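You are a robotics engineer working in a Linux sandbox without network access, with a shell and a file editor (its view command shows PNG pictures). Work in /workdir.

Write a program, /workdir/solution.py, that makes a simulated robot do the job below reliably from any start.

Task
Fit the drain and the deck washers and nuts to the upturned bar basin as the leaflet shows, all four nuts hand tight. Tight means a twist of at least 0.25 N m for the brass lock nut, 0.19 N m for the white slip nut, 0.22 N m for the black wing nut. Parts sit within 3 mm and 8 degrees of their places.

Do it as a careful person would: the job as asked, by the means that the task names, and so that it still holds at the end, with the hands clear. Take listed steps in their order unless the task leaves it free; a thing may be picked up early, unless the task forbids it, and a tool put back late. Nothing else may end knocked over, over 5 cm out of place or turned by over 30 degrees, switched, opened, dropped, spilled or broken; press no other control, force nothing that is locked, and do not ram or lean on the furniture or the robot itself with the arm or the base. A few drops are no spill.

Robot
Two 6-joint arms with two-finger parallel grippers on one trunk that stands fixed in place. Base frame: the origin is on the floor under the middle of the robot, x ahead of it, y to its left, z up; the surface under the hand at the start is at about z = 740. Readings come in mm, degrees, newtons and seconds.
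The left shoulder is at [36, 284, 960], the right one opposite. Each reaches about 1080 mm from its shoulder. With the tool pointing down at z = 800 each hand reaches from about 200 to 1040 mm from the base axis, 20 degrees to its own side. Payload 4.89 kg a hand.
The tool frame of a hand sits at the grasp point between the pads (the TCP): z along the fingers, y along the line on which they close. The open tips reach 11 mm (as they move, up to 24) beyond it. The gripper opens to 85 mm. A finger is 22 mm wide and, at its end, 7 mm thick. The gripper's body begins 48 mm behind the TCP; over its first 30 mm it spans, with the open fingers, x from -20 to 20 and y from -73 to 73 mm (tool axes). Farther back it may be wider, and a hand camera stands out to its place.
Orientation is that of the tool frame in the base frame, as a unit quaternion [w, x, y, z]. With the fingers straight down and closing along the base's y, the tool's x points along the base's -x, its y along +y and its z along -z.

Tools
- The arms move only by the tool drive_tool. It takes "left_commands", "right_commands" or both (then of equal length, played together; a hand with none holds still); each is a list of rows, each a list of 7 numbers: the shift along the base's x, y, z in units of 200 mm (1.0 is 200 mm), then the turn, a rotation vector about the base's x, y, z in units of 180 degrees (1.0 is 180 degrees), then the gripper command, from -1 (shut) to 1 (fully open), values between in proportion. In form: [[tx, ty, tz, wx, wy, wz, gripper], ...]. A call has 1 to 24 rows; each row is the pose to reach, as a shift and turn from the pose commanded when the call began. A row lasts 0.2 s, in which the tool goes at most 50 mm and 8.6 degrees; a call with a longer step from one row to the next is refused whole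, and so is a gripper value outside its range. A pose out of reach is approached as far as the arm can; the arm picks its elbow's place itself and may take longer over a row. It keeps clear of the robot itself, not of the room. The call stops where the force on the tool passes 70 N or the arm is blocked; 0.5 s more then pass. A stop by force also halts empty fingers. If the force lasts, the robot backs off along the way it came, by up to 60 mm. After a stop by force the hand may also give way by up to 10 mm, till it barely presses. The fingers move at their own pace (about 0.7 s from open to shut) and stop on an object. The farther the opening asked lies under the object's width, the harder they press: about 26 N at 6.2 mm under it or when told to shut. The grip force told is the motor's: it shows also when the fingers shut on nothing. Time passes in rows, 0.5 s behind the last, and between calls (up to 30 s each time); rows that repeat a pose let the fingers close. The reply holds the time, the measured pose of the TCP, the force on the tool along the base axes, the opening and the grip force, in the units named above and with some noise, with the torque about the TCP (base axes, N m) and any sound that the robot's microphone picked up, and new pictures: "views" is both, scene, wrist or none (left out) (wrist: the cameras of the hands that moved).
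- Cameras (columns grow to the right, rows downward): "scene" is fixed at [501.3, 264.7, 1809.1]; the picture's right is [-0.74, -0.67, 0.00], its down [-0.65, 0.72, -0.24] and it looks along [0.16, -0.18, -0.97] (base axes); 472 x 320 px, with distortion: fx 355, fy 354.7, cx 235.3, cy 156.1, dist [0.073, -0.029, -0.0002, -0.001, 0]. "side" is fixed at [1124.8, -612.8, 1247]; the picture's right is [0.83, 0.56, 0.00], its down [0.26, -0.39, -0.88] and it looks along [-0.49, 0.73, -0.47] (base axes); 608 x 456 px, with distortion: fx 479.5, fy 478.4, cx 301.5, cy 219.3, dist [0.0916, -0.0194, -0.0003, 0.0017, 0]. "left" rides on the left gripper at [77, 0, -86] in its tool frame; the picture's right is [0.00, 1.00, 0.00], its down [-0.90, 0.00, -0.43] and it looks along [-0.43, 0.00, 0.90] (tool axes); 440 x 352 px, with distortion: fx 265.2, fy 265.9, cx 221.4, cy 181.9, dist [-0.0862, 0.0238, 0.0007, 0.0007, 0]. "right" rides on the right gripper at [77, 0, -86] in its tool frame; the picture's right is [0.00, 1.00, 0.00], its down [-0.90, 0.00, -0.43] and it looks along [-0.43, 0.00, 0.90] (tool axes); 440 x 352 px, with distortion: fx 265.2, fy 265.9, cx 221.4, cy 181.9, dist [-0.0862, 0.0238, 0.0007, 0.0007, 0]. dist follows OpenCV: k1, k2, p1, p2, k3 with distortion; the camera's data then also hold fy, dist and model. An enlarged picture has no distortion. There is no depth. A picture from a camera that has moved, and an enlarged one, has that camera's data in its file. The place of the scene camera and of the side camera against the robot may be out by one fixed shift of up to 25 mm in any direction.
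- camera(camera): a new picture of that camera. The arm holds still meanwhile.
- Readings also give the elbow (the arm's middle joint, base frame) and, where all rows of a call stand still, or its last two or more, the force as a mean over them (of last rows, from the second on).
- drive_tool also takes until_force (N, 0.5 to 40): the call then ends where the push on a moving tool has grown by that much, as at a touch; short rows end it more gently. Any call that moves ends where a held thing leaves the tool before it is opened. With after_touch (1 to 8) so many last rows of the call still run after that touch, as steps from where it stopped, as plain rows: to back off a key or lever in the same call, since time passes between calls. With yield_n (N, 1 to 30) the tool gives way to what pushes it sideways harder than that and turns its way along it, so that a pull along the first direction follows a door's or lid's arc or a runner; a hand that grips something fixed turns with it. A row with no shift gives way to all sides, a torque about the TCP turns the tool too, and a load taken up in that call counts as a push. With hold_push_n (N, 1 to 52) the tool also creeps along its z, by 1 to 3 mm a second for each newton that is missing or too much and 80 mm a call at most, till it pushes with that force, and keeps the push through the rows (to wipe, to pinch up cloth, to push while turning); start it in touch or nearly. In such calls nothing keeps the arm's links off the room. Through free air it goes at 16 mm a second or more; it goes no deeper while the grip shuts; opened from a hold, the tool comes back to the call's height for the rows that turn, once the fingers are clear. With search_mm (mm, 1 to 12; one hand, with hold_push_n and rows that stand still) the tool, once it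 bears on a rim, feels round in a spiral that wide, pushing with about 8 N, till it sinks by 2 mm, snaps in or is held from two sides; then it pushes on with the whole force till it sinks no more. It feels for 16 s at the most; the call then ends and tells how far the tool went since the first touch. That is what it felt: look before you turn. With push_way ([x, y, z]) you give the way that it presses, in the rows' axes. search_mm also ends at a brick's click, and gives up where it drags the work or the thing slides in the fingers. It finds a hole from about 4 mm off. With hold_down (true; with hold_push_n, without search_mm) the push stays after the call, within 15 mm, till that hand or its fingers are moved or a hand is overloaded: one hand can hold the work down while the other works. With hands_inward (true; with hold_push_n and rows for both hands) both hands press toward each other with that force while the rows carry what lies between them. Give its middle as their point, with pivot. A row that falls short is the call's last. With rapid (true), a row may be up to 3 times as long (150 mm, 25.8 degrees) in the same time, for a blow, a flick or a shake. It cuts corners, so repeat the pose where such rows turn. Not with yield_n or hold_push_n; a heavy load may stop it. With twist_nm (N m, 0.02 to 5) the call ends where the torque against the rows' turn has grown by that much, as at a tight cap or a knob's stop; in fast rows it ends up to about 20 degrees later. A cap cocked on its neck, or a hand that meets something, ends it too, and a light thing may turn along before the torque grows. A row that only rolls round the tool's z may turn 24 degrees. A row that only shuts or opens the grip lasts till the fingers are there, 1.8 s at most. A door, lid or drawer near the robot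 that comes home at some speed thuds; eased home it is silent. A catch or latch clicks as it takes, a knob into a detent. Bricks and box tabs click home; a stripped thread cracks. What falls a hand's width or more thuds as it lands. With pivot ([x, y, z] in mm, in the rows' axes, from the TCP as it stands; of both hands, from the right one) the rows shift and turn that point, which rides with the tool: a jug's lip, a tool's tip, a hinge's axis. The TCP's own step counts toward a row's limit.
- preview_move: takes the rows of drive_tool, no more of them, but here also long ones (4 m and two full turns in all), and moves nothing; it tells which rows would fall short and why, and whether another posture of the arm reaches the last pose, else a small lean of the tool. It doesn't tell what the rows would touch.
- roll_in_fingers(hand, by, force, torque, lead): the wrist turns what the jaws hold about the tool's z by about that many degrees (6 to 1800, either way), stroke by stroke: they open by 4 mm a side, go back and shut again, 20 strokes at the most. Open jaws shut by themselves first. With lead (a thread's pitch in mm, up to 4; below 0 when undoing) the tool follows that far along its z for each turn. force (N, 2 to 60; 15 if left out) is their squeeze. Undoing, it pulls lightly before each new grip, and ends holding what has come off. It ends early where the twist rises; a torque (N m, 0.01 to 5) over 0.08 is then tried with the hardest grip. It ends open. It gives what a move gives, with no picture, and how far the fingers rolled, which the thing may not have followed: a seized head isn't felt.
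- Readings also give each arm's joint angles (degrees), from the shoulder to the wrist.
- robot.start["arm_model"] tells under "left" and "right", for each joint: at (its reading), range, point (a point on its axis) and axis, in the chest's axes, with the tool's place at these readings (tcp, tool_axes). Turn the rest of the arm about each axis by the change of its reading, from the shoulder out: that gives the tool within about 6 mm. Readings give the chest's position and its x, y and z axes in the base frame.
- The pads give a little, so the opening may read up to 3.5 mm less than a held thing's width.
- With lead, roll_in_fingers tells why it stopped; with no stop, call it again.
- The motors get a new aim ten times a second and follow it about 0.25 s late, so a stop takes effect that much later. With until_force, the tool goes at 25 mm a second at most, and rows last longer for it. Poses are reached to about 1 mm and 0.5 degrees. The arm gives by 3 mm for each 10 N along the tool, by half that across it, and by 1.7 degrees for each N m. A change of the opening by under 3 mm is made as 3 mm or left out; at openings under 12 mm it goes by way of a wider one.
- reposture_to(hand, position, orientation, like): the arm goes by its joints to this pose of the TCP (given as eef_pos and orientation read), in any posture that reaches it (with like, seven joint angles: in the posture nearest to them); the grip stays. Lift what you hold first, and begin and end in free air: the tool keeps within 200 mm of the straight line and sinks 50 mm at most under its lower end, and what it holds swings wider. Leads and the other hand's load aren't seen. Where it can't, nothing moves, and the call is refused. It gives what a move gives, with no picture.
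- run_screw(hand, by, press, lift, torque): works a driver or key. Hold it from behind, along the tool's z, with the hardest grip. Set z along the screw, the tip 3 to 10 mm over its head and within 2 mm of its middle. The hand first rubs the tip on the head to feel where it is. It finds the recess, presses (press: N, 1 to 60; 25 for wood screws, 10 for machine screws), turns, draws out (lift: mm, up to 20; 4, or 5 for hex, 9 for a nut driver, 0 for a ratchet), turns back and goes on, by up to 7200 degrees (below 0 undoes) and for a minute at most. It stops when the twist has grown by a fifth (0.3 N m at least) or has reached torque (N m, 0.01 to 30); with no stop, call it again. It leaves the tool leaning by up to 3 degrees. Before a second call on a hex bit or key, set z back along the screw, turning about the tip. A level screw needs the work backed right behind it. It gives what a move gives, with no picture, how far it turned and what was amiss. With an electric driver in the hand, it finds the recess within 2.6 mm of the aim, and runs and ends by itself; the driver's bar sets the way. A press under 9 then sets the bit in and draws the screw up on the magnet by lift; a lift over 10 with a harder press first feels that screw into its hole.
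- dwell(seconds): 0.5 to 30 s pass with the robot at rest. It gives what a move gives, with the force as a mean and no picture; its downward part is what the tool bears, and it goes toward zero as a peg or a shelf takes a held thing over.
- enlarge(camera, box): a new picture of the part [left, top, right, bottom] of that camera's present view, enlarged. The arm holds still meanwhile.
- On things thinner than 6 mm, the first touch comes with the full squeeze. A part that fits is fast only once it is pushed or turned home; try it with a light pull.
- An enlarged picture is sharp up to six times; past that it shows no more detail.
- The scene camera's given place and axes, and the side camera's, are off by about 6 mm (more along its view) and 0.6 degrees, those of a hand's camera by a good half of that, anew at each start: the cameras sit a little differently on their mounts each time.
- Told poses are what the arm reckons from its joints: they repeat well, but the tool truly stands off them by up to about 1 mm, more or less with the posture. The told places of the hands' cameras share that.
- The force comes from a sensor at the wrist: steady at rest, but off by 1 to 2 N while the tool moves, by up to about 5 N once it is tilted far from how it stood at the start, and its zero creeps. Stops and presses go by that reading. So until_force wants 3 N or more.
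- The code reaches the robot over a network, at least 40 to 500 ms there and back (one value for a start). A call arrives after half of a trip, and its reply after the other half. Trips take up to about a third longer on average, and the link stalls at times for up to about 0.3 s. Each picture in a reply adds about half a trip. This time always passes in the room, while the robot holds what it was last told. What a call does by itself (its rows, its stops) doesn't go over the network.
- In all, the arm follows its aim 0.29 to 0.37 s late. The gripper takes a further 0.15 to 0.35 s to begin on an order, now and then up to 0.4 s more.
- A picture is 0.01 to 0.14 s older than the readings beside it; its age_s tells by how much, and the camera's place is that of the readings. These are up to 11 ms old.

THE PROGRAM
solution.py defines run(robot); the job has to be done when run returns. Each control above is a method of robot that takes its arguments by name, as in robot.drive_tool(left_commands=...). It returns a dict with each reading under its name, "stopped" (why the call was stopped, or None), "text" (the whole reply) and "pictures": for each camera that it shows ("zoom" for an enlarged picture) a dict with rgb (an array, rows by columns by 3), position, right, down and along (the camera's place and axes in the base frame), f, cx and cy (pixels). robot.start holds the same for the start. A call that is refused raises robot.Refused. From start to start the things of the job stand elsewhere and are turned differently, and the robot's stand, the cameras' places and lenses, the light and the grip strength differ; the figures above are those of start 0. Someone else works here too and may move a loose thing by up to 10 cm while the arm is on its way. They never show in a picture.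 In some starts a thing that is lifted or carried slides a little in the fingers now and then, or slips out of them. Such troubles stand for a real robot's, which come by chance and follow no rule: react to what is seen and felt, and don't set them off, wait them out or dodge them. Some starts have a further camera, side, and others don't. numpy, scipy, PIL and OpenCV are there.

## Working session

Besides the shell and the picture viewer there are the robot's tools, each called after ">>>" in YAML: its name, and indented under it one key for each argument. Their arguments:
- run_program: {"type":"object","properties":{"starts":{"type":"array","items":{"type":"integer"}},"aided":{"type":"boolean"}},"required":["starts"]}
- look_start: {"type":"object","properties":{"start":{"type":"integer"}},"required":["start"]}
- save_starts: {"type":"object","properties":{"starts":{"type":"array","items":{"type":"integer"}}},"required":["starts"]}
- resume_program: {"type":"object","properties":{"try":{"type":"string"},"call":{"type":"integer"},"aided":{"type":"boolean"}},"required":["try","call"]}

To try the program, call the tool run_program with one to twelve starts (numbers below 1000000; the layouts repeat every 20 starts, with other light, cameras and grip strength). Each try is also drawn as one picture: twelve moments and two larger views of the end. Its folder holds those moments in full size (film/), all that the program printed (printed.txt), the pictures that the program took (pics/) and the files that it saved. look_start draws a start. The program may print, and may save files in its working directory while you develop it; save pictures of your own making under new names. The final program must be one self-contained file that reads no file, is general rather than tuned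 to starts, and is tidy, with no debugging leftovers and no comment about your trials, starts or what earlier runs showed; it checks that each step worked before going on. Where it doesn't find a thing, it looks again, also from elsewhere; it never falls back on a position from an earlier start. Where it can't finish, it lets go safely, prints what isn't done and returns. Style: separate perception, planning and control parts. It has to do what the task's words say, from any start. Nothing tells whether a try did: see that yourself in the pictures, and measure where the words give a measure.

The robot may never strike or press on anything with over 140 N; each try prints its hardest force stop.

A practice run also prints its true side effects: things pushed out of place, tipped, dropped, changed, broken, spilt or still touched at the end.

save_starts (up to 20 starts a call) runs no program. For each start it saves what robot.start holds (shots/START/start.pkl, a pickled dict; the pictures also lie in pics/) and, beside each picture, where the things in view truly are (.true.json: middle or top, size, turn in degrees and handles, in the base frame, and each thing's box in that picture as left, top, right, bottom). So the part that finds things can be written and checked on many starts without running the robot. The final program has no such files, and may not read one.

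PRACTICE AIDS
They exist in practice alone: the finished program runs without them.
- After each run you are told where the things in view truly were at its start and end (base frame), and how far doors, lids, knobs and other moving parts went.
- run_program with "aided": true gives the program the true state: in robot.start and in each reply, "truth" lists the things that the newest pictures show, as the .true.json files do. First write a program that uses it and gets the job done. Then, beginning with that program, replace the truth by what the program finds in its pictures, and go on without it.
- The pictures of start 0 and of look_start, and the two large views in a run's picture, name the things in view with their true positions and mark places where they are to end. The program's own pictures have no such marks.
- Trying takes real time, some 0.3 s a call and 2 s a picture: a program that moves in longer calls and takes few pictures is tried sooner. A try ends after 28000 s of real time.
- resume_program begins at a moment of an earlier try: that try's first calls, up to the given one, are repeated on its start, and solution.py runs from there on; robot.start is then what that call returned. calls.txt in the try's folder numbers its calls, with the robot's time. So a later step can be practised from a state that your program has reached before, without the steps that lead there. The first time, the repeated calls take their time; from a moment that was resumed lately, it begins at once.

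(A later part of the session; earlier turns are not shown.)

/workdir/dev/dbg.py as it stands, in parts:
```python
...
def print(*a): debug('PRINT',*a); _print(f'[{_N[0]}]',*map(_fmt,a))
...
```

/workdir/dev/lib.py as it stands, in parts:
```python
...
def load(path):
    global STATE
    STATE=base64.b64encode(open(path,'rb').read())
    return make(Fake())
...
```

```bash
cd /workdir && for s in 309 310 312; do echo "=== $s"; grep -v "confirm\|calibrated\|^.*hover\|held (" runs/027_start$s/log.txt | cut -c1-260 | head -70; done
```

```text
=== 309
[80 164s] TROUBLE the black wing nut is not where it was
[80 164s] STATE trouble80
[93 210s] down False 0.3 p [878.5 443.6 783.5] yaw -89.35 F [ 0.7 -0.2  0.3] T (0.00, 0.09, 0.03) gap 44.70 
[97 219s] TEXT heard: thud
[100 224s] TRUTH dropped black wing nut row 4 (([939. 430. 756.], 95), ([ 664. -254.  758.], 0))
[105 235s] inspect [941.9 425.1 740. ] ((black wing nut, [937.4 431.8 764.9], 94.12, -68.92, 0.36), (black wing nut, [935.9 430.5 776.4], 93.60, -67.77, 0.45))
[109 248s] inspect [935.9 430.5 740. ] ((black wing nut, [939.7 430.7 756. ], 94.86, 116.68, 0.63), (black wing nut, [936.7 431.3 772.3], 88.76, -65.30, 0.35))
[109 248s] aside black wing nut [939.7 430.7 756. ] 94.86 left Grasp(yaw=-63.32412340500093, pitch=45.0, opening=58.0, shallow=0.0, cost=-0.5430418432736948)
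[115 267s] down False 0.1 p [934.5 442.7 767.1] yaw -63.29 F [-0.9 -0.5  1.4] T (0.17, 0.01, 0.20) gap 58.40 
[121 289s] put [800. 445. 758.] 0 2.7 p [798.7 433.2 772.9] yaw -100.17 F [1.  1.3 2.1] T (-0.27, 0.06, 0.15) gap 29.60 stopped in row 11 (left hand): the force on the tool changed by as much as was asked; the commanded pose now l
[134 326s] down False -0.5 p [801.2 443.9 782.7] yaw 43.69 F [ 0.4 -0.1  0.5] T (0.01, 0.06, 0.04) gap 44.10 
[137 330s] RESULT black wing nut True
[138 336s] TEXT heard: thud
[141 341s] TRUTH dropped black wing nut row 3 (([868. 454. 757.], 95), ([ 664. -254.  758.], 0))
[146 351s] inspect [869.8 453.6 740. ] ((black wing nut, [868.  454.4 755.3], 93.90, -175.26, 0.71), (black wing nut, [865.4 453.6 769.8], 92.51, -176.15, 0.55))
[150 359s] inspect [868.  454.4 740. ] ((black wing nut, [868.2 454.6 755.3], 94.92, -175.31, 0.68), (black wing nut, [868.2 455.7 768.7], 83.75, 8.06, 0.49))
[150 359s] aside black wing nut [868.2 454.6 755.3] 94.92 left Grasp(yaw=4.691793560839102, pitch=45.0, opening=58.0, shallow=0.0, cost=-5.596162152148097)
[156 377s] down False -0.1 p [855.5 453.4 766.1] yaw 4.68 F [0.4 1.3 1.7] T (-0.13, 0.22, -0.01) gap 58.40 
[162 397s] put [725. 460. 758.] 0 2.3 p [733.5 450.2 772.1] yaw -49.97 F [-0.2 -0.6  1.7] T (-0.05, -0.24, -0.06) gap 29.60 stopped in row 11 (left hand): the force on the tool changed by as much as was asked; the commanded pose now l
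[175 435s] down False 0.0 p [726.8 458.3 783.4] yaw -86.92 F [0.6 0.8 0.4] T (-0.12, 0.08, 0.04) gap 44.30 
[178 439s] RESULT black wing nut True
[182 454s] put [725. 460. 758.] 0 -0.0 p [724.8 460.5 783.4] yaw 0.34 F [ 1.3 -0.2  1.1] T (0.00, 0.16, 0.04) gap 30.00 stopped in row 13 (left hand): the force on the tool changed by as much as was asked; the commanded pose now l
[194 480s] down False -0.5 p [ 848.7 -157.   834.5] yaw -0.23 F [-0.4  0.8  0.6] T (-0.11, -0.05, 0.01) gap 51.20 
[198 488s] TEXT heard: thud
[201 494s] TRUTH dropped chrome tailpiece row 1 (([ 947. -165.  760.], 91))
[206 508s] inspect [ 952.1 -164.1  740. ] ((chrome tailpiece, [ 947.2 -165.4  758.9], 90.01, -4.82, 0.54), (chrome tailpiece, [ 950.5 -163.8  771.1], 91.26, 176.60, 0.31))
[206 508s] ends 1.22
[206 508s] ends 0.80
[210 522s] inspect [ 947.2 -165.4  740. ] ((chrome tailpiece, [ 947.8 -165.2  760.2], 91.33, -4.89, 0.49), (chrome tailpiece, [ 949.3 -164.9  768. ], 86.65, 175.22, 0.45))
[210 522s] ends 1.26
[210 522s] ends 0.81
[210 522s] TROUBLE no way was found to take the chrome tailpiece
[210 522s] STATE trouble210
[214 546s] inspect [ 947.8 -165.2  740. ] ((chrome tailpiece, [ 947.5 -165.5  759.7], 87.82, -4.34, 0.48), (chrome tailpiece, [ 949.4 -165.1  768.3], 88.13, 175.30, 0.48))
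[214 546s] ends 1.28
[214 546s] ends 0.80
[214 546s] TROUBLE no way was found to take the chrome tailpiece
[214 546s] STATE trouble214
[218 570s] inspect [ 947.5 -165.5  740. ] ((chrome tailpiece, [ 946.4 -168.6  761. ], 89.91, -9.01, 0.33), (chrome tailpiece, [ 949.6 -165.1  769.2], 87.04, 175.33, 0.42))
[218 570s] ends 1.23
[218 570s] ends 0.83
[218 570s] TROUBLE no way was found to take the chrome tailpiece
[218 570s] STATE trouble218
[222 594s] inspect [ 949.6 -165.1  740. ] ((chrome tailpiece, [ 947.2 -165.5  758.4], 89.86, -4.58, 0.49), (chrome tailpiece, [ 949.7 -165.   768.9], 85.82, 175.17, 0.46))
[222 594s] ends 1.27
[222 594s] ends 0.82
[222 594s] TROUBLE no way was found to take the chrome tailpiece
[222 594s] STATE trouble222
[222 594s] RESULT chrome tailpiece False
[223 594s] TRUTH failed (([ 947. -165.  760.], 91))
[236 644s] down False 0.4 p [740.8 359.8 767.6] yaw -0.23 F [-0.3  0.2  1.1] T (-0.05, -0.04, 0.02) gap 72.50 
[240 653s] TEXT heard: thud
[243 658s] TRUTH dropped red friction ring row 6 (([737. 261. 749.], 16))
[250 670s] inspect [746.1 259.4 748. ] ((red friction ring, [737.8 261.  750. ], 17.00, 95.22, 0.87), (red friction ring, [737.8 261.3 750.1], 2.60, 53.49, 0.59))
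[260 702s] down True 2.4 p [737.1 265.4 765.4] yaw -41.21 F [-0.2  0.4  1.2] T (-0.06, 0.01, 0.02) gap 72.50 stopped in row 11 (left hand): the force on the tool changed by as much as was asked; the commanded pose now l
[263 708s] TROUBLE the fingers missed the red friction ring
[263 708s] STATE trouble263
[269 735s] TROUBLE no way was found to take the red friction ring
[269 735s] STATE trouble269
[271 735s] TROUBLE no way was found to take the red friction ring
[271 735s] STATE trouble271
[273 735s] TROUBLE no way was found to take the red friction ring
[273 735s] STATE trouble273
[273 735s] RESULT red friction ring False
[274 735s] TRUTH failed (([736. 259. 749.], 0))
[283 852s] down False 0.2 p [529.  323.4 769.8] yaw 0.00 F [1.3 1.1 1.2] T (-0.17, 0.17, 0.03) gap 43.70 
[287 859s] TEXT heard: thud
[290 864s] TRUTH dropped white tailpiece washer row 3 (([518. 297. 746.], 180))
[296 873s] inspect [518.8 296.4 740. ] ((white tailpiece washer, [519.1 293.7 754. ], 27.60, 62.60, 0.40), (white tailpiece washer, [517.9 295.3 764.2], 31.44, 152.55, 0.34))
[309 893s] inspect [518.4 293.5 740. ] ((white tailpiece washer, [519.4 293.4 753.9], 27.05, 64.25, 0.45), (white tailpiece washer, [520.4 295.5 756.1], 15.10, 77.23, 0.33))
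=== 310
[118 254s] down False 0.2 p [835.  370.  783.3] yaw 82.30 F [-0.2  0.  -0.6] T (0.03, 0.00, 0.01) gap 44.40 
[122 263s] TEXT heard: thud, thud
[125 268s] TRUTH dropped black wing nut row 6 (([626. 380. 757.], 95), ([ 829. -207.  758.], 0))
[130 278s] inspect [624.9 380.4 740. ] ((black wing nut, [626.1 380.1 755.8], 94.55, -177.44, 0.83), (black wing nut, [622.3 378.8 774.7], 85.81, -93.26, 0.35))
[134 287s] inspect [626.1 380.1 740. ] ((black wing nut, [626.2 379.9 755.8], 95.08, -177.67, 0.76), (black wing nut, [623.6 383.1 766.4], 88.03, 94.02, 0.45))
[134 287s] aside black wing nut [626.2 379.9 755.8] 95.08 left Grasp(yaw=2.3257116052892286, pitch=0.0, opening=50.0, shallow=0.0, cost=-0.045918712740429246)
[140 305s] down False -0.4 p [624.8 379.9 771. ] yaw 2.06 F [-1.  -0.9 -0.4] T (0.15, -0.12, 0.00) gap 50.40 
[144 315s] STOP stopped in row 3 (left hand): the held thing left the tool; the commanded pose is now the measured one 21.20 85.20
[145 317s] TROUBLE the black wing nut slipped out of the left hand
[145 317s] STATE trouble145
[150 340s] inspect [736.  449.1 740. ] ((black wing nut, [732.3 447.5 756. ], 95.07, 164.90, 0.82), (black wing nut, [730.8 448.8 767.1], 94.19, 165.08, 0.52))
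[154 349s] inspect [732.3 447.5 740. ] ((black wing nut, [732.2 447.4 755.2], 94.62, 164.59, 0.67), (black wing nut, [732.1 450.  770.9], 94.71, 164.78, 0.45))
[154 349s] aside black wing nut [732.2 447.4 755.2] 94.62 left Grasp(yaw=-15.405969280936574, pitch=45.0, opening=58.0, shallow=0.0, cost=-5.37929787255826)
[160 367s] down False 0.2 p [720.4 450.9 766.4] yaw -15.20 F [-0.5 -0.6 -0.8] T (0.07, -0.11, 0.04) gap 58.00 
[166 386s] put [710. 445. 758.] 0 0.8 p [721.6 445.2 770.3] yaw -0.36 F [-1.2 -0.5 -1.2] T (0.07, 0.11, -0.04) gap 43.20 stopped in row 12 (left hand): the force on the tool changed by as much as was asked; the commanded pose now l
[179 423s] down False -0.3 p [711.2 445.7 782.7] yaw 73.49 F [-0.8 -0.3 -1.2] T (0.07, -0.10, 0.01) gap 44.00 
[182 427s] RESULT black wing nut True
[183 432s] TEXT heard: thud
[184 434s] TEXT heard: thud
[186 437s] TRUTH dropped black wing nut row 5 (([820. 501.  17.], 95), ([ 829. -207.  758.], 0))
[339 795s] TROUBLE the black wing nut was not found
[339 795s] STATE trouble339
[339 795s] RESULT black wing nut False
[340 795s] TRUTH failed (([820. 501.  17.], 95), ([ 829. -207.  758.], 0))
[348 836s] down False 0.0 p [ 740.9 -198.7  834.6] yaw 0.11 F [ 0.8 -0.3  0.9] T (0.05, 0.14, 0.01) gap 51.20 
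[355 848s] TRUTH dropped chrome tailpiece row 1 (([ 667. -183.  773.], 90))
[362 859s] inspect [ 660.7 -182.9  740. ] ((steel deck washer, [ 634.1 -183.8  753.7], 44.78, -118.31, 0.26), (steel deck washer, [ 633.6 -181.4  765.9], 40.94, -119.07, 0.16), (chrome tailpiece, [ 667.6 -187.   766.4], 94.03, 173.30, 0.32), (chrome tailpiece,
[362 859s] ends 1.00
[362 859s] ends 0.99
[406 961s] inspect [ 654.3 -174.1  740. ] ((steel deck washer, [ 634.3 -183.3  753.8], 40.26, -119.25, 0.12), (steel deck washer, [ 627.6 -174.3  768.5], 39.57, 93.33, 0.18))
[415 977s] inspect [ 660.4 -192.3  740. ] ((steel deck washer, [ 633.  -181.5  756. ], 40.61, -89.73, 0.20), (steel deck washer, [ 633.9 -182.   765.4], 43.09, -93.14, 0.22))
[436 1028s] inspect [ 669.8 -183.6  740. ] ((chrome tailpiece, [ 670.2 -185.5  761.4], 91.19, 172.85, 0.49), (chrome tailpiece, [ 668.  -182.3  773.1], 91.15, 173.22, 0.39))
[436 1028s] ends 1.12
[436 1028s] ends 0.87
[436 1028s] aside chrome tailpiece [ 670.2 -185.5  761.4] 91.19 right Grasp(yaw=-7.148093800898323, pitch=0.0, opening=65.0, shallow=4.0, cost=2.7781715422451985)
[442 1046s] down False 0.0 p [ 665.1 -184.6  776.4] yaw -7.11 F [0.4 0.1 0.6] T (-0.01, 0.06, 0.00) gap 65.20 
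[448 1063s] put [ 635. -305.  761.] 90 -7.9 p [ 630.1 -304.6  768.6] yaw 0.11 F [-0.1 -0.3  0.3] T (0.07, 0.00, 0.01) gap 36.80 
[457 1079s] inspect [ 635. -305.  740.] ((chrome tailpiece, [ 632.4 -303.6  760.9], 90.96, 178.65, 0.42), (chrome tailpiece, [ 635.7 -300.8  771.4], 87.91, -6.52, 0.26))
[457 1079s] ends 1.20
[457 1079s] aside chrome tailpiece [ 632.4 -303.6  760.9] 90.96 right Grasp(yaw=-1.3505633725404778, pitch=45.0, opening=65.0, shallow=0.0, cost=-6.477490610457659)
[463 1097s] down False 0.3 p [ 616.6 -303.   771.7] yaw -1.30 F [-0.1 -0.1 -1.1] T (0.03, -0.13, -0.02) gap 65.20 
[469 1116s] put [ 635. -305.  790.] 0 -0.2 p [ 646.4 -304.6  805.6] yaw -0.21 F [1.6 0.2 1.9] T (-0.02, 0.03, 0.02) gap 37.20 stopped in row 13 (right hand): the force on the tool changed by as much as was asked; the commanded pose now 
[481 1140s] down False -0.5 p [ 634.6 -304.2  834.2] yaw 0.11 F [ 0.5 -0.3  1.3] T (0.04, 0.06, 0.01) gap 51.20 
[484 1144s] RESULT chrome tailpiece True
[485 1148s] TEXT heard: thud
[488 1153s] TRUTH dropped chrome tailpiece row 2 (([ 694. -348.  760.], 91))
[493 1162s] inspect [ 697.4 -348.2  740. ] ((chrome tailpiece, [ 694.7 -348.4  758.1], 89.83, -35.59, 0.55), (chrome tailpiece, [ 731.  -335.1  802.4], 179.67, -1.18, 0.45))
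[493 1162s] ends 1.05
[497 1170s] inspect [ 694.7 -348.4  740. ] ((chrome tailpiece, [ 694.2 -348.3  759.6], 92.15, -35.07, 0.45), (chrome tailpiece, [ 689.9 -351.6  774.2], 90.95, 143.17, 0.26))
[497 1170s] ends 1.16
[497 1170s] aside chrome tailpiece [ 694.2 -348.3  759.6] 92.15 right Grasp(yaw=144.93153550798547, pitch=45.0, opening=65.0, shallow=0.0, cost=-0.6081696934304741)
[503 1188s] down False 0.1 p [ 706.6 -357.2  770.1] yaw -215.12 F [1.7 0.1 1.6] T (-0.14, 0.06, 0.16) gap 65.20 
[510 1209s] put [ 650. -380.  790.] 0 0.3 p [ 660.9 -380.3  805.2] yaw 0.00 F [1.8 0.1 2.1] T (-0.05, 0.02, 0.06) gap 38.00 stopped in row 12 (right hand): the force on the tool changed by as much as was asked; the commanded pose now 
[522 1233s] down False -0.1 p [ 649.6 -380.9  834.5] yaw -0.11 F [0.6 0.1 0.9] T (-0.03, 0.08, 0.02) gap 51.20 
[525 1236s] RESULT chrome tailpiece True
[529 1249s] put [ 650. -380.  790.] 0 0.0 p [ 650.4 -379.9  834.5] yaw -0.11 F [1.2 0.1 0.5] T (-0.03, 0.13, 0.02) gap 38.00 stopped in row 13 (right hand): the force on the tool changed by as much as was asked; the commanded pose now 
[541 1286s] down False -0.1 p [686.3 314.4 767.2] yaw 0.00 F [-0.6 -0.2 -1.2] T (0.07, -0.08, 0.00) gap 72.40 
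[545 1297s] TEXT heard: thud
[548 1302s] TRUTH dropped red friction ring row 6 (([722. 248. 752.], 22))
[559 1321s] inspect [723.2 251.4 740. ] ((red friction ring, [723.  248.7 751.1], 21.70, 96.50, 0.91), (red friction ring, [722.8 249.3 753.3], 19.00, 96.33, 0.71))
[569 1360s] down False -0.2 p [721.4 256.9 761.9] yaw -80.18 F [-0.9 -0.7 -1.4] T (-0.05, -0.10, 0.10) gap 72.00 
[572 1363s] RESULT red friction ring True
[572 1363s] TROUBLE there is no room to put the red friction ring down
[572 1363s] TROUBLE there is no room to put the red friction ring down
[572 1363s] STATE trouble572
[572 1363s] TROUBLE there is no room to put the red friction ring down
[572 1363s] STATE trouble572
[572 1363s] TROUBLE there is no room to put the red friction ring down
[572 1363s] STATE trouble572
[572 1363s] TROUBLE there is no room to put the red friction ring down
=== 312
[81 155s] down False -0.2 p [842.5 -83.9 782.7] yaw 89.19 F [-0.2  0.   0.4] T (-0.01, -0.01, 0.02) gap 44.60 
[85 163s] TEXT heard: thud
[88 169s] TRUTH dropped black wing nut row 6 (([501. 490. 758.], 0), ([646. -40. 765.], 42))
[97 187s] inspect [663.8 -36.2 740. ] ((black wing nut, [647.2 -37.3 768. ], 25.66, -0.03, 0.25), (black wing nut, [647.7 -40.  769. ], 25.94, 26.28, 0.20))
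[99 190s] inspect [ 671.  -100.3  740. ] ()
[105 201s] inspect [657.1 -34.7 740. ] ((black wing nut, [646.2 -41.1 781.9], 41.22, 156.53, 0.28))
[107 204s] inspect [ 671.6 -100.4  740. ] ()
[131 256s] inspect [654. -23. 748.] ((black wing nut, [645.6 -40.5 779.7], 39.94, 155.89, 0.35), (black wing nut, [644.  -38.4 789. ], 29.67, 19.75, 0.29))
[197 396s] inspect [654. -27. 740.] ((black wing nut, [637.9 -39.  761. ], 0.72, 69.29, 0.15), (black wing nut, [639.4 -39.6 775. ], 0.81, 101.17, 0.24))
[205 415s] inspect [660.9 -25.3 740. ] ((black wing nut, [638.7 -39.9 753.8], 2.15, -146.18, 0.16), (black wing nut, [644.3 -40.1 776.5], 28.30, -31.16, 0.21))
[210 424s] inspect [649.9 -39.2 740. ] ((black wing nut, [641.1 -37.8 757.8], 0.24, -176.63, 0.18), (black wing nut, [641.3 -38.2 765.9], 0.24, 34.79, 0.23))
[212 428s] inspect [672.2 -99.8 740. ] ()
[285 587s] TROUBLE the black wing nut was not found
[285 587s] STATE trouble285
[285 587s] RESULT black wing nut False
[286 587s] TRUTH failed (([501. 490. 758.], 0), ([646. -40. 765.], 42))
[295 627s] down False 0.3 p [ 623.8 -249.4  835. ] yaw 0.00 F [ 0.  -0.3 -0.2] T (0.05, 0.00, 0.03) gap 51.20 
[299 633s] TEXT heard: thud
[302 640s] TRUTH dropped chrome tailpiece row 3 (([ 572. -152.  760.], 91))
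[307 647s] inspect [ 574.2 -150.8  740. ] ((chrome tailpiece, [ 572.4 -151.5  759.1], 89.02, 116.52, 0.39), (chrome tailpiece, [ 563.9 -155.7  772.8], 89.34, -69.60, 0.17))
[307 647s] ends 1.21
[312 658s] inspect [ 572.4 -151.5  740. ] ((chrome tailpiece, [ 572.5 -151.5  758.3], 90.67, 116.97, 0.52), (chrome tailpiece, [ 570.3 -155.9  775.7], 89.18, 113.23, 0.28))
[312 658s] ends 1.33
[312 658s] aside chrome tailpiece [ 572.5 -151.5  758.3] 90.67 right Grasp(yaw=-63.02879000290477, pitch=45.0, opening=65.0, shallow=0.0, cost=-5.449520166618254)
[318 675s] down False -0.1 p [ 565.3 -137.3  768.8] yaw -62.80 F [-0.5 -0.8 -0.8] T (-0.02, -0.12, -0.01) gap 65.30 
[324 694s] put [ 650. -200.  790.] 0 -0.1 p [ 660.4 -200.3  805.8] yaw -0.19 F [-0.6  1.6 -0.2] T (-0.09, -0.07, 0.17) gap 38.00 stopped in row 12 (right hand): the force on the tool changed by as much as was asked; the commanded pose now 
[337 721s] down False -0.1 p [ 652.4 -201.1  834.7] yaw 0.00 F [-0.4 -0.5  0. ] T (0.09, -0.04, 0.04) gap 51.20 
[340 725s] RESULT chrome tailpiece True
[341 729s] TEXT heard: thud
[344 735s] TRUTH dropped chrome tailpiece row 4 (([ 546. -148.  760.], 91))
[352 748s] inspect [ 551.4 -150.7  740. ] ((chrome tailpiece, [ 545.9 -148.2  760.4], 91.00, 153.19, 0.45), (chrome tailpiece, [ 545.1 -147.5  767.1], 86.98, -26.81, 0.32))
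[352 748s] ends 1.20
[352 748s] ends 0.83
[357 758s] inspect [ 545.9 -148.2  740. ] ((chrome tailpiece, [ 546.4 -146.5  760.5], 89.87, 153.06, 0.45), (chrome tailpiece, [ 549.5 -146.5  771.1], 90.19, 149.82, 0.29))
[357 758s] ends 1.19
[357 758s] ends 1.18
[357 758s] aside chrome tailpiece [ 546.4 -146.5  760.5] 89.87 right Grasp(yaw=-26.94267195980717, pitch=45.0, opening=65.0, shallow=0.0, cost=-6.050955467336547)
[363 774s] down False 0.4 p [ 532.3 -139.7  771.5] yaw -26.80 F [ 0.2 -1.3 -0.6] T (0.05, -0.03, 0.05) gap 65.30 
[369 793s] put [ 650. -200.  790.] 0 1.2 p [ 660.2 -200.6  806.6] yaw 0.11 F [-0.3  0.8  0.2] T (-0.01, 0.05, 0.09) gap 37.60 stopped in row 12 (right hand): the force on the tool changed by as much as was asked; the commanded pose now 
[382 821s] down False 0.4 p [ 650.1 -201.2  835.1] yaw -0.00 F [-0.5 -0.7  0.2] T (0.09, -0.06, 0.03) gap 51.20 
[385 825s] RESULT chrome tailpiece True
[389 837s] put [ 650. -200.  790.] 0 0.1 p [ 650.6 -200.1  835.5] yaw 0.00 F [-0.7 -0.9  0.2] T (0.14, -0.09, 0.04) gap 37.30 stopped in row 13 (left hand): the force on the tool changed by as much as was asked; the commanded pose now l
[403 875s] down False -0.2 p [609.  -83.4 769.9] yaw -0.00 F [ 0.2 -0.7 -0.3] T (0.11, 0.01, 0.02) gap 56.40 
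[407 883s] TEXT heard: thud
[410 888s] TRUTH dropped steel deck washer row 2 (([608. -84. 753.], 0), ([675. -84. 753.], 0))
[425 926s] down False -0.1 p [607.8 -84.2 769.8] yaw 0.00 F [ 0.3 -0.7  0.4] T (0.09, 0.02, 0.01) gap 56.40 
[428 929s] RESULT steel deck washer True
[432 941s] put [ 560. -170.  741.] 0 4.2 p [ 560.1 -170.   762.4] yaw 0.00 F [ 0.4 -0.5  0.2] T (0.08, 0.03, 0.03) gap 41.90 stopped in row 8 (right hand): the force on the tool changed by as much as was asked; the commanded pose now l
[446 978s] down False -0.6 p [547.5 395.3 771.7] yaw 49.45 F [ 0.4 -0.6  0.5] T (0.04, 0.06, 0.09) gap 43.90 
```

```bash
cd /workdir && grep -H "slipped out" runs/*/log.txt | grep -v "^runs/027" | cut -c1-160 | sed 's/log.txt//' ; echo; grep -H "slipped out" runs/027*/log.txt | cut -c1-160; ls runs | cut -c1-3 | uniq -c | tr '\n' ';'
```

```text
runs/023_start201/:[442 975s] PRINT Trying again: the brass lock nut slipped out of the left hand.
runs/023_start201/:[564 1241s] PRINT Trying again: the chrome tailpiece slipped out of the left hand.
runs/023_start204/:[380 713s] PRINT Trying again: the black drain gasket slipped out of the left hand.
runs/023_start204/:[461 867s] PRINT Trying again: the brass lock nut slipped out of the left hand.
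runs/024_start207/:[443 876s] PRINT Trying again: the brass lock nut slipped out of the left hand.
runs/024_start207/:[596 1179s] PRINT Trying again: the chrome tailpiece slipped out of the right hand.
runs/024_start210/:[163 359s] PRINT Trying again: the black wing nut slipped out of the left hand.
runs/024_start211/:[458 921s] PRINT Trying again: the brass lock nut slipped out of the left hand.
runs/024_start211/:[658 1276s] PRINT Trying again: the chrome tailpiece slipped out of the left hand.

runs/027_start307/log.txt:[131 241s] TROUBLE the black wing nut slipped out of the left hand
runs/027_start310/log.txt:[145 317s] TROUBLE the black wing nut slipped out of the left hand
runs/027_start316/log.txt:[130 278s] TROUBLE the black wing nut slipped out of the left hand
      1 002;      1 003;      1 004;     10 005;     10 006;      1 007;      3 008;      3 009;      2 010;      2 011;      1 012;      1 013;      1 014;      1 015;      1 016;      1 017;      1 018;      1 019;      1 020;      1 021;      2 022;      8 023;     12 024;      1 025;      1 026;      8 027;
```

```bash
cd /workdir && for s in 312 314 316; do echo "=== $s"; grep -v "confirm\|calibrated\|^.*hover\|held (\|STATE\|ends\|TEXT" runs/027_start$s/log.txt | cut -c1-230 | awk -v s=$s '{ if (s==312) {if (NR>38) print} else print}' | grep -v "down False\| put \[" | head -42; done
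```

```text
=== 312
=== 314
[123 242s] TRUTH dropped black wing nut row 4 (([721. 421. 758.], 0), ([ 886. -287.  757.], 95))
[129 253s] inspect [ 890.4 -294.1  740. ] ((black wing nut, [ 886.7 -287.9  756.3], 94.85, 78.13, 0.80), (black wing nut, [ 886.7 -287.9  756.6], 94.96, 78.10, 0.78))
[133 263s] inspect [ 886.7 -287.9  740. ] ((black wing nut, [ 886.9 -287.5  755.5], 94.32, 77.60, 0.67), (black wing nut, [ 890.1 -288.4  762.4], 95.90, 77.34, 0.51))
[133 263s] aside black wing nut [ 886.9 -287.5  755.5] 94.32 right Grasp(yaw=77.59688371045326, pitch=0.0, opening=58.0, shallow=0.0, cost=-5.206718604825779)
[152 310s] inspect [ 650. -365.  740.] ((black wing nut, [ 652.9 -379.2  755.7], 95.06, 4.57, 0.86), (black wing nut, [ 655.3 -375.2  763.8], 88.63, -80.98, 0.40))
[152 310s] aside black wing nut [ 652.9 -379.2  755.7] 95.06 right Grasp(yaw=4.572066415260338, pitch=-45.0, opening=58.0, shallow=0.0, cost=-6.018927764587672)
[180 384s] RESULT black wing nut True
[184 393s] TRUTH dropped black wing nut row 1 (([721. 421. 758.], 0), ([ 649. -380.  758.], 0))
[200 431s] RESULT black wing nut True
[223 480s] TRUTH dropped chrome tailpiece row 5 (([ 825. -445.  760.], 91))
[231 494s] inspect [ 829.9 -428.7  740. ] ((chrome tailpiece, [ 825.7 -446.1  760.8], 91.29, -102.11, 0.47), (chrome tailpiece, [ 827.9 -444.7  768.3], 85.18, -102.91, 0.44))
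[235 501s] inspect [ 825.7 -446.1  740. ] ((chrome tailpiece, [ 825.9 -445.9  760.8], 91.23, -102.02, 0.49), (chrome tailpiece, [ 825.  -442.9  769.5], 92.87, -101.70, 0.43))
[235 501s] aside chrome tailpiece [ 825.9 -445.9  760.8] 88.77 right Grasp(yaw=-102.01659978853735, pitch=45.0, opening=65.0, shallow=0.0, cost=-4.799723336857711)
[259 557s] inspect [ 770.8 -392.9  740. ] ((chrome tailpiece, [ 769.7 -395.   790.5], 179.87, -75.63, 0.41), (chrome tailpiece, [ 762.3 -396.   806.4], 13.17, -23.49, 0.36))
[259 557s] aside chrome tailpiece [ 769.7 -395.   790.5] 179.87 right Grasp(yaw=np.float64(0.0), pitch=45.0, opening=65.0, shallow=0.0, cost=np.float64(-6.5))
[278 608s] inspect [ 770. -395.  740.] ((chrome tailpiece, [ 772.6 -393.   759.2], 90.91, 129.58, 0.45), (chrome tailpiece, [ 774.5 -394.8  769.2], 89.32, 129.98, 0.36))
[278 608s] aside chrome tailpiece [ 772.6 -393.   759.2] 90.91 right Grasp(yaw=-50.42213765514509, pitch=45.0, opening=65.0, shallow=0.0, cost=-4.1257403702409405)
[305 668s] RESULT chrome tailpiece True
[309 676s] TRUTH dropped chrome tailpiece row 3 (([ 746. -489.  760.], 91))
[314 685s] inspect [ 750.6 -490.2  740. ] ((chrome tailpiece, [ 746.2 -489.   759.4], 90.86, -105.12, 0.48), (chrome tailpiece, [ 763.4 -487.1  805.4], 27.27, -81.01, 0.23))
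[318 692s] inspect [ 746.2 -489.   740. ] ((chrome tailpiece, [ 746.3 -489.   759.3], 90.83, -105.23, 0.52), (chrome tailpiece, [ 773.3 -514.4  803.6], 13.42, 173.00, 0.24))
[318 692s] aside chrome tailpiece [ 746.3 -489.   759.3] 90.83 right Grasp(yaw=74.76534816939403, pitch=0.0, opening=65.0, shallow=4.0, cost=5.6129469270572)
[339 740s] inspect [ 650. -500.  740.] ((chrome tailpiece, [ 649.7 -503.6  761.2], 90.77, 179.24, 0.54))
[339 740s] aside chrome tailpiece [ 649.7 -503.6  761.2] 90.77 right Grasp(yaw=-0.7552108423165009, pitch=45.0, opening=65.0, shallow=0.0, cost=-6.487413152628059)
[366 801s] RESULT chrome tailpiece True
[389 859s] TRUTH dropped steel deck washer row 4 (([ 665. -203.  749.], 0), ([ 725. -277.  753.], 0))
[402 898s] down True 1.1 p [ 665.5 -203.3  767.8] yaw -50.05 F [-0.4  0.3  2.1] T (-0.11, 0.01, 0.01) gap 56.20 stopped in row 11 (right hand): the force on the tool changed by as much as was asked; the commanded pose now 
[405 904s] TROUBLE the fingers missed the steel deck washer
[418 961s] down True 1.2 p [ 668.3 -201.6  767.8] yaw -19.81 F [0.1 0.  1.2] T (-0.03, 0.01, 0.01) gap 56.20 stopped in row 11 (right hand): the force on the tool changed by as much as was asked; the commanded pose now 
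[421 967s] TROUBLE the fingers missed the steel deck washer
[434 1022s] down True 1.5 p [ 667.9 -204.9  767.8] yaw 9.98 F [-0.5 -0.5  0.9] T (0.03, -0.04, 0.02) gap 56.60 stopped in row 11 (right hand): the force on the tool changed by as much as was asked; the commanded pose now 
[437 1027s] TROUBLE the fingers missed the steel deck washer
[452 1082s] down True 5.2 p [ 666.7 -215.8  770. ] yaw 42.05 F [-0.4 -0.6  1.1] T (-0.01, -0.05, 0.00) gap 56.60 stopped in row 8 (right hand): the force on the tool changed by as much as was asked; the commanded pose now l
[454 1085s] TROUBLE the fingers met something on their way to the steel deck washer
[454 1085s] RESULT steel deck washer False
[455 1085s] TRUTH failed (([ 667. -206.  749.], 23), ([ 725. -277.  753.], 0))
[472 1145s] TRUTH dropped white slip nut row 6 (([ 770. -468.  748.], 180))
[478 1154s] inspect [ 769.1 -468.9  740. ] ((white slip nut, [ 770.  -468.8  749.6], 0.73, 130.18, 0.68), (white slip nut, [ 767.3 -468.   761.9], 13.46, 22.46, 0.44))
[490 1183s] held None gap 53.80
[494 1191s] TROUBLE the white slip nut did not sit well in the fingers
[504 1224s] inspect [ 774.7 -470.   740. ] ((white slip nut, [ 769.7 -469.9  751.9], 8.85, 76.95, 0.57), (white slip nut, [ 766.7 -469.2  768.1], 19.54, 21.38, 0.47))
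[517 1254s] held None gap 53.80
=== 316
[89 172s] TROUBLE the fingers missed the black wing nut
[109 229s] TRUTH dropped black wing nut row 6 (([647. 386. 757.], 95), ([ 825. -279.  758.], 0))
[114 237s] inspect [646.5 384.4 740. ] ((black wing nut, [646.4 386.2 755.9], 94.56, -163.94, 0.77), (black wing nut, [642.  386.9 766.4], 87.06, 106.20, 0.48))
[119 245s] inspect [646.4 386.2 740. ] ((black wing nut, [646.3 385.9 755.8], 94.64, -164.05, 0.76), (black wing nut, [642.6 386.6 775.7], 89.28, -79.23, 0.51))
[119 245s] aside black wing nut [646.3 385.9 755.8] 94.64 left Grasp(yaw=15.94832397416539, pitch=45.0, opening=50.0, shallow=0.0, cost=-2.511257597054969)
[129 277s] STOP stopped in row 4 (left hand): the held thing left the tool; the commanded pose is now the measured one 18.80 85.20
[130 278s] TROUBLE the black wing nut slipped out of the left hand
[136 296s] inspect [714.  390.8 740. ] ((black wing nut, [713.6 390.8 756.1], 95.07, 12.15, 0.81), (black wing nut, [712.3 391.7 766.8], 90.73, -169.92, 0.49))
[140 305s] inspect [713.6 390.8 740. ] ((black wing nut, [713.2 390.5 756.3], 94.92, 12.15, 0.72), (black wing nut, [714.1 390.7 772.2], 94.69, 12.59, 0.62))
[140 305s] aside black wing nut [713.2 390.5 756.3] 94.92 left Grasp(yaw=12.150252582994085, pitch=-45.0, opening=58.0, shallow=0.0, cost=-6.297495790283432)
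[168 379s] RESULT black wing nut True
[172 389s] TRUTH dropped black wing nut row 5 (([720. 369. 758.], 0), ([ 825. -279.  758.], 0))
[186 414s] inspect [731.7 367.2 740. ] ((black wing nut, [719.3 369.1 758.1], 0.63, 9.54, 0.69), (black wing nut, [720.  366.9 769.2], 8.97, 125.51, 0.51))
[214 475s] RESULT black wing nut True
[237 522s] TRUTH dropped chrome tailpiece row 3 (([ 615. -336.  790.], 0))
[253 546s] RESULT chrome tailpiece True
[257 554s] TRUTH dropped chrome tailpiece row 3 (([ 714. -309.  760.], 91))
[262 564s] inspect [ 718.3 -311.4  740. ] ((chrome tailpiece, [ 712.1 -310.5  764.7], 92.38, 17.11, 0.33), (chrome tailpiece, [ 710.5 -309.6  768.2], 90.46, 15.37, 0.41))
[267 573s] inspect [ 710.5 -309.6  740. ] ((chrome tailpiece, [ 713.7 -308.1  761.3], 90.29, 17.31, 0.41), (chrome tailpiece, [ 713.3 -315.2  771.7], 87.64, 14.59, 0.32))
[267 573s] aside chrome tailpiece [ 713.7 -308.1  761.3] 90.29 right Grasp(yaw=-162.69381624392292, pitch=45.0, opening=65.0, shallow=0.0, cost=0.9807666945954128)
[296 641s] RESULT chrome tailpiece True
[321 707s] TRUTH dropped steel deck washer row 5 (([ 658. -180.  753.], 0), ([ 733. -121.  741.], 0))
[325 716s] inspect [ 739.7 -122.1  740. ] ((steel deck washer, [ 732.5 -121.5  741.4], 5.99, 166.07, 0.97), (steel deck washer, [ 732.5 -121.5  741.3], 0.72, 47.01, 0.97))
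[335 755s] down True 1.0 p [ 733.5 -121.5  760. ] yaw -240.00 F [0.6 1.1 0.8] T (-0.17, 0.10, 0.01) gap 56.40 stopped in row 11 (left hand): the force on the tool changed by as much as was asked; the commanded pose now l
[336 756s] STOP stopped in row 1 (left hand): the force on the tool passed its limit at 70 N (the readings are from after the stop); the commanded pose is now the mea 31.20 85.20
[338 760s] TROUBLE the fingers missed the steel deck washer
[355 827s] TROUBLE the fingers missed the steel deck washer
[368 888s] down True 0.9 p [ 732.3 -121.6  760.1] yaw 79.86 F [0.3 1.2 0.7] T (-0.17, 0.06, 0.01) gap 55.50 stopped in row 11 (left hand): the force on the tool changed by as much as was asked; the commanded pose now l
[371 894s] TROUBLE the fingers missed the steel deck washer
[386 958s] STOP stopped in row 1 (left hand): the held thing left the tool; the commanded pose is now the measured one 31.20 85.20
[388 962s] TROUBLE the fingers missed the steel deck washer
[388 962s] RESULT steel deck washer False
[389 962s] TRUTH failed (([ 658. -180.  753.], 0), ([ 732. -122.  741.], 0))
[406 1022s] TRUTH dropped white slip nut row 2 (([ 856. -163.  748.], 0))
[422 1056s] RESULT white slip nut True
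[428 1073s] PRINT 2:++ 8:++ 0:- 9:+
```

```bash
cd /workdir && grep -v "STATE\|ends" runs/027_start316/log.txt | awk -F'[][ ]' '$2>=325 && $2<=390' | cut -c1-200; sed -n 1,400p runs/027_start316/calls.txt | sed -n '333,340p;350,356p' | cut -c1-260; grep -v "STATE\|ends" runs/027_start314/log.txt | awk -F'[][ ]' '$2>=478' | cut -c1-200 | head -20; tail -12 runs/027_start312/log.txt | cut -c1-200; grep -n "TRUTH\|TROUBLE" runs/027_start310/log.txt | tail -4 | cut -c1-200
```

```text
[325 716s] inspect [ 739.7 -122.1  740. ] ((steel deck washer, [ 732.5 -121.5  741.4], 5.99, 166.07, 0.97), (steel deck washer, [ 732.5 -121.5  741.3], 0.72, 47.01, 0.97))
[332 748s] hover steel deck washer left 120.00 0.00 5.50 [ 732.4 -121.5  742.4] ([ 732.8 -121.2  742.7], 0.37, 0.99)
[335 755s] down True 1.0 p [ 733.5 -121.5  760. ] yaw -240.00 F [0.6 1.1 0.8] T (-0.17, 0.10, 0.01) gap 56.40 stopped in row 11 (left hand): the force on the tool changed by as much as was asked; the 
[336 756s] STOP stopped in row 1 (left hand): the force on the tool passed its limit at 70 N (the readings are from after the stop); the commanded pose is now the mea 31.20 85.20
[338 760s] TROUBLE the fingers missed the steel deck washer
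[342 784s] confirm ((steel deck washer, 0.86)) ((steel deck washer, [ 731.2 -122.4  742.2], 0.38, 0.98))
[349 815s] hover steel deck washer left 50.00 0.00 5.50 [ 731.2 -122.4  742.2] ([ 731.8 -121.7  742.4], 0.25, 0.98)
[352 822s] down False 1.3 p [ 731.9 -121.8  760. ] yaw 50.05 F [0.  2.  3.5] T (-0.21, 0.16, 0.00) gap 56.40 
[355 827s] TROUBLE the fingers missed the steel deck washer
[359 851s] confirm ((steel deck washer, 0.84)) ((steel deck washer, [ 731.1 -122.5  742.8], 0.81, 0.97))
[365 882s] hover steel deck washer left 80.00 0.00 5.50 [ 731.1 -122.5  742.8] ([ 731.8 -121.7  742.8], 0.33, 1.00)
[368 888s] down True 0.9 p [ 732.3 -121.6  760.1] yaw 79.86 F [0.3 1.2 0.7] T (-0.17, 0.06, 0.01) gap 55.50 stopped in row 11 (left hand): the force on the tool changed by as much as was asked; the co
[371 894s] TROUBLE the fingers missed the steel deck washer
[375 918s] confirm ((steel deck washer, 0.88)) ((steel deck washer, [ 731.5 -122.5  741.9], 0.53, 1.00))
[377 918s] confirm ((black wing nut, 0.47)) ((black wing nut, [ 824.6 -280.6  774.9], 0.40, 0.94))
[382 949s] hover steel deck washer left 50.00 0.00 5.50 [ 731.5 -122.5  741.9] ([ 732.  -121.8  742.6], 0.26, 0.99)
[385 956s] down False 1.0 p [ 731.9 -122.1  760. ] yaw 50.05 F [0.  1.1 2.2] T (-0.14, 0.02, 0.01) gap 55.50 
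[386 958s] STOP stopped in row 1 (left hand): the held thing left the tool; the commanded pose is now the measured one 31.20 85.20
[388 962s] TROUBLE the fingers missed the steel deck washer
[388 962s] RESULT steel deck washer False
[389 962s] TRUTH failed (([ 658. -180.  753.], 0), ([ 732. -122.  741.], 0))
333 749.8 s drive_tool
334 751.9 s drive_tool
335 755.1 s drive_tool
336 756.5 s drive_tool
337 758.2 s drive_tool
338 759.9 s drive_tool
339 779.7 s drive_tool
340 783.7 s drive_tool
350 816.8 s drive_tool
351 818.9 s drive_tool
352 821.9 s drive_tool
353 823.8 s drive_tool
354 825.7 s drive_tool
355 827.3 s drive_tool
356 847.9 s drive_tool
[478 1154s] inspect [ 769.1 -468.9  740. ] ((white slip nut, [ 770.  -468.8  749.6], 0.73, 130.18, 0.68), (white slip nut, [ 767.3 -468.   761.9], 13.46, 22.46, 0.44))
[484 1174s] hover white slip nut right 0.00 0.00 0.00 [ 769.9 -468.7  758.1] ([ 770.1 -468.6  757.5], 0.27, 0.58)
[487 1180s] down False -0.3 p [ 770.  -468.7  765.5] yaw -0.11 F [ 0.  -0.2  0.1] T (0.00, 0.00, 0.02) gap 67.90 
[490 1183s] held None gap 53.80
[494 1191s] TROUBLE the white slip nut did not sit well in the fingers
[498 1215s] confirm ((chrome tailpiece, 0.63), (white slip nut, 0.63)) ((chrome tailpiece, [ 737.5 -467.8  867.4], 3.94, 0.47), (white slip nut, [ 769.9 -469.   741. ], 0.46, 0.60))
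[501 1219s] confirm ((chrome tailpiece, 0.77)) ((chrome tailpiece, [ 650.  -500.3  839. ], 0.79, 0.92))
[502 1219s] confirm ((chrome tailpiece, 0.64), (white slip nut, 0.62)) ((chrome tailpiece, [ 748.1 -471.8  824.3], 4.89, 0.51), (white slip nut, [ 769.7 -469.3  758.2], 0.64, 0.53))
[504 1224s] inspect [ 774.7 -470.   740. ] ((white slip nut, [ 769.7 -469.9  751.9], 8.85, 76.95, 0.57), (white slip nut, [ 766.7 -469.2  768.1], 19.54, 21.38, 0.47))
[507 1228s] confirm ((white slip nut, 0.70), (chrome tailpiece, 0.64)) ((white slip nut, [ 765.5 -468.8  767.3], 15.42, 0.57), (chrome tailpiece, [ 749.7 -467.9  830.2], 8.97, 0.46))
[511 1246s] hover white slip nut right -30.00 0.00 0.00 [ 765.5 -468.8  767.3] ([ 762.5 -464.1  760.7], 15.05, 0.44)
[514 1252s] down False 0.3 p [ 760.7 -462.3  768.9] yaw -30.12 F [ 1.3 -1.3  0.6] T (0.19, 0.20, 0.00) gap 67.90 
[517 1254s] held None gap 53.80
[521 1263s] TROUBLE the white slip nut did not sit well in the fingers
[525 1288s] confirm ((white slip nut, 0.65), (chrome tailpiece, 0.64)) ((white slip nut, [ 769.7 -469.3  740.9], 0.32, 0.60), (chrome tailpiece, [ 751.6 -468.4  825.6], 5.46, 0.49), (white slip nut, [
[526 1288s] confirm ((black wing nut, 0.47)) ((black wing nut, [ 651.3 -497.1  774.2], 6.97, 0.44))
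[529 1295s] confirm ((white slip nut, 0.65), (chrome tailpiece, 0.62)) ((white slip nut, [ 765.8 -468.9  766.1], 16.14, 0.57), (chrome tailpiece, [ 751.6 -468.1  825.1], 4.57, 0.49))
[533 1313s] hover white slip nut right 50.00 0.00 0.00 [ 765.8 -468.9  766.1] ([ 761.2 -470.3  763.7], 13.39, 0.40)
[536 1320s] down False 0.0 p [ 759.6 -470.   771.9] yaw 49.50 F [ 1.3 -1.2  0.3] T (0.14, 0.20, 0.02) gap 67.90 
[539 1324s] TROUBLE the fingers missed the white slip nut
[414 895s] confirm ((steel deck washer, 0.92)) ((steel deck washer, [607.3 -84.1 754.2], 0.32, 0.90))
[415 895s] confirm ((white tailpiece washer, 0.54)) ((white tailpiece washer, [663.1 -39.  708.8], 4.76, 0.50))
[418 902s] confirm ((white tailpiece washer, 0.52)) ()
[422 920s] hover steel deck washer right 0.00 0.00 0.00 [607.3 -84.1 754.2] ([607.9 -83.9 753.6], 0.21, 0.97)
[425 926s] down False -0.1 p [607.8 -84.2 769.8] yaw 0.00 F [ 0.3 -0.7  0.4] T (0.09, 0.02, 0.01) gap 56.40 
[428 929s] held ([ 0.1 -0.2 -0.1], 0.05, 0.90) gap 41.90
[428 929s] RESULT steel deck washer True
[432 941s] put [ 560. -170.  741.] 0 4.2 p [ 560.1 -170.   762.4] yaw 0.00 F [ 0.4 -0.5  0.2] T (0.08, 0.03, 0.03) gap 41.90 stopped in row 8 (right hand): the force on the tool changed by as much as 
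[439 953s] confirm ((white tailpiece washer, 0.64), (steel deck washer, 0.61)) ((white tailpiece washer, [552.8 397.9 756.4], 7.85, 0.99), (steel deck washer, [544.3 398.4 793.6], 7.26, 0.49))
[443 972s] hover white tailpiece washer left 50.00 12.00 0.00 [552.8 397.9 756.4] ([553.1 398.8 756. ], 11.86, 0.66)
[446 978s] down False -0.6 p [547.5 395.3 771.7] yaw 49.45 F [ 0.4 -0.6  0.5] T (0.04, 0.06, 0.09) gap 43.90 
[449 981s] held ([ 3.4  0.3 -7.8], 4.23, 0.52) gap 34.60
142:[572 1363s] TROUBLE there is no room to put the red friction ring down
144:[572 1363s] TROUBLE there is no room to put the red friction ring down
146:[572 1363s] TROUBLE there is no room to put the red friction ring down
148:[572 1363s] TROUBLE there is no room to put the red friction ring down
```

```bash
cd /workdir && python3 - <<'E'
import json,glob
f=sorted(glob.glob('shots/*/pics/*scene.true.json'))[0]
d=json.load(open(f))
print(f)
for t in (d if isinstance(d,list) else d['things']): print({k:v for k,v in t.items() if k!='box'})
E
cat dev/list.py | head -20; cat dev/full.py
```

```text
shots/0/pics/000_scene.true.json
{'name': 'upturned bar basin', 'centre': [651.0, 76.0, 822.0], 'size': [320.0, 330.0, 164.0], 'yaw': 91.0, 'tilt': 0, 'foot_top_z': [740.0, 904.0]}
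{'name': 'black drain gasket', 'centre': [600.0, 360.0, 754.0], 'size': [58.0, 58.0, 4.0], 'yaw': -90.0, 'tilt': 0, 'foot_top_z': [752.0, 756.0]}
{'name': 'red friction ring', 'centre': [679.0, 363.0, 753.0], 'size': [58.0, 58.0, 2.0], 'yaw': -90.0, 'tilt': 0, 'foot_top_z': [752.0, 754.0]}
{'name': 'white tailpiece washer', 'centre': [701.0, 280.0, 746.0], 'size': [36.0, 36.0, 12.0], 'yaw': 177.0, 'tilt': 0, 'foot_top_z': [740.0, 752.0]}
{'name': 'chrome tailpiece', 'centre': [871.0, 110.0, 790.0], 'size': [42.0, 42.0, 100.0], 'yaw': 54.0, 'tilt': 0, 'foot_top_z': [740.0, 840.0]}
{'name': 'steel deck washer', 'centre': [608.0, -130.0, 753.0], 'size': [42.0, 42.0, 2.0], 'yaw': -90.0, 'tilt': 0, 'foot_top_z': [752.0, 754.0]}
{'name': 'steel deck washer', 'centre': [670.0, -132.0, 753.0], 'size': [42.0, 42.0, 2.0], 'yaw': -86.0, 'tilt': 0, 'foot_top_z': [752.0, 754.0]}
{'name': 'brass lock nut', 'centre': [938.0, 401.0, 746.0], 'size': [57.0, 57.0, 13.0], 'yaw': 95.0, 'tilt': 0, 'foot_top_z': [740.0, 753.0]}
{'name': 'white slip nut', 'centre': [759.0, -194.0, 748.0], 'size': [54.0, 54.0, 17.0], 'yaw': -61.0, 'tilt': 0, 'foot_top_z': [740.0, 757.0]}
{'name': 'black wing nut', 'centre': [615.0, 460.0, 758.0], 'size': [44.0, 36.0, 36.0], 'yaw': 126.0, 'tilt': 0, 'foot_top_z': [740.0, 776.0]}
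{'name': 'black wing nut', 'centre': [848.0, -280.0, 758.0], 'size': [44.0, 36.0, 36.0], 'yaw': -3.0, 'tilt': 0, 'foot_top_z': [740.0, 776.0]}
import pickle, json
ab={'upturned bar basin':'B','black drain gasket':'gask','red friction ring':'red','white tailpiece washer':'tpw','chrome tailpiece':'tp','steel deck washer':'dw','brass lock nut':'lock','white slip nut':'slip','black wing nut':'wing'}
for i in range(20):
    T={}
    for c in ['scene','left','right','side']:
        for t in json.load(open(f'shots/{i}/pics/000_{c}.true.json'))['things']:
            T[(t['name'],tuple(t['centre']))]=t
    print(i, ' '.join(f"{ab.get(t['name'],t['name'])}({t['centre'][0]:.0f},{t['centre'][1]:.0f},{t['centre'][2]:.0f}"+(f",y{t['yaw']:.0f}" if 'basin' in t['name'] else '')+(f",TILT{t['tilt']}" if t['tilt'] else '')+")" for t in T.values()))
def run(robot):
    job = make(robot)
    try:
        if not job.scene.drain: job.survey()
        debug('leaflet',job.scene.leaflet,[(r.kind.name,r.centre,r.tilt,r.support) for r in job.scene.loose])
        for arm in job.arms:
            if not arm.correction.any(): job.calibrate(arm)
        for i,step in enumerate(LEAFLET):
            if step not in job.done:
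                save_state(job,f'step{i}'); job.fit(step)
    except Trouble as trouble:
        print(f"Stopping: {trouble}.")
    job.withdraw()
    undone = [step.kind.name for step in LEAFLET if step not in job.done]
    print("Not done: " + ", ".join(undone) + "." if undone else "ALL DONE")
```

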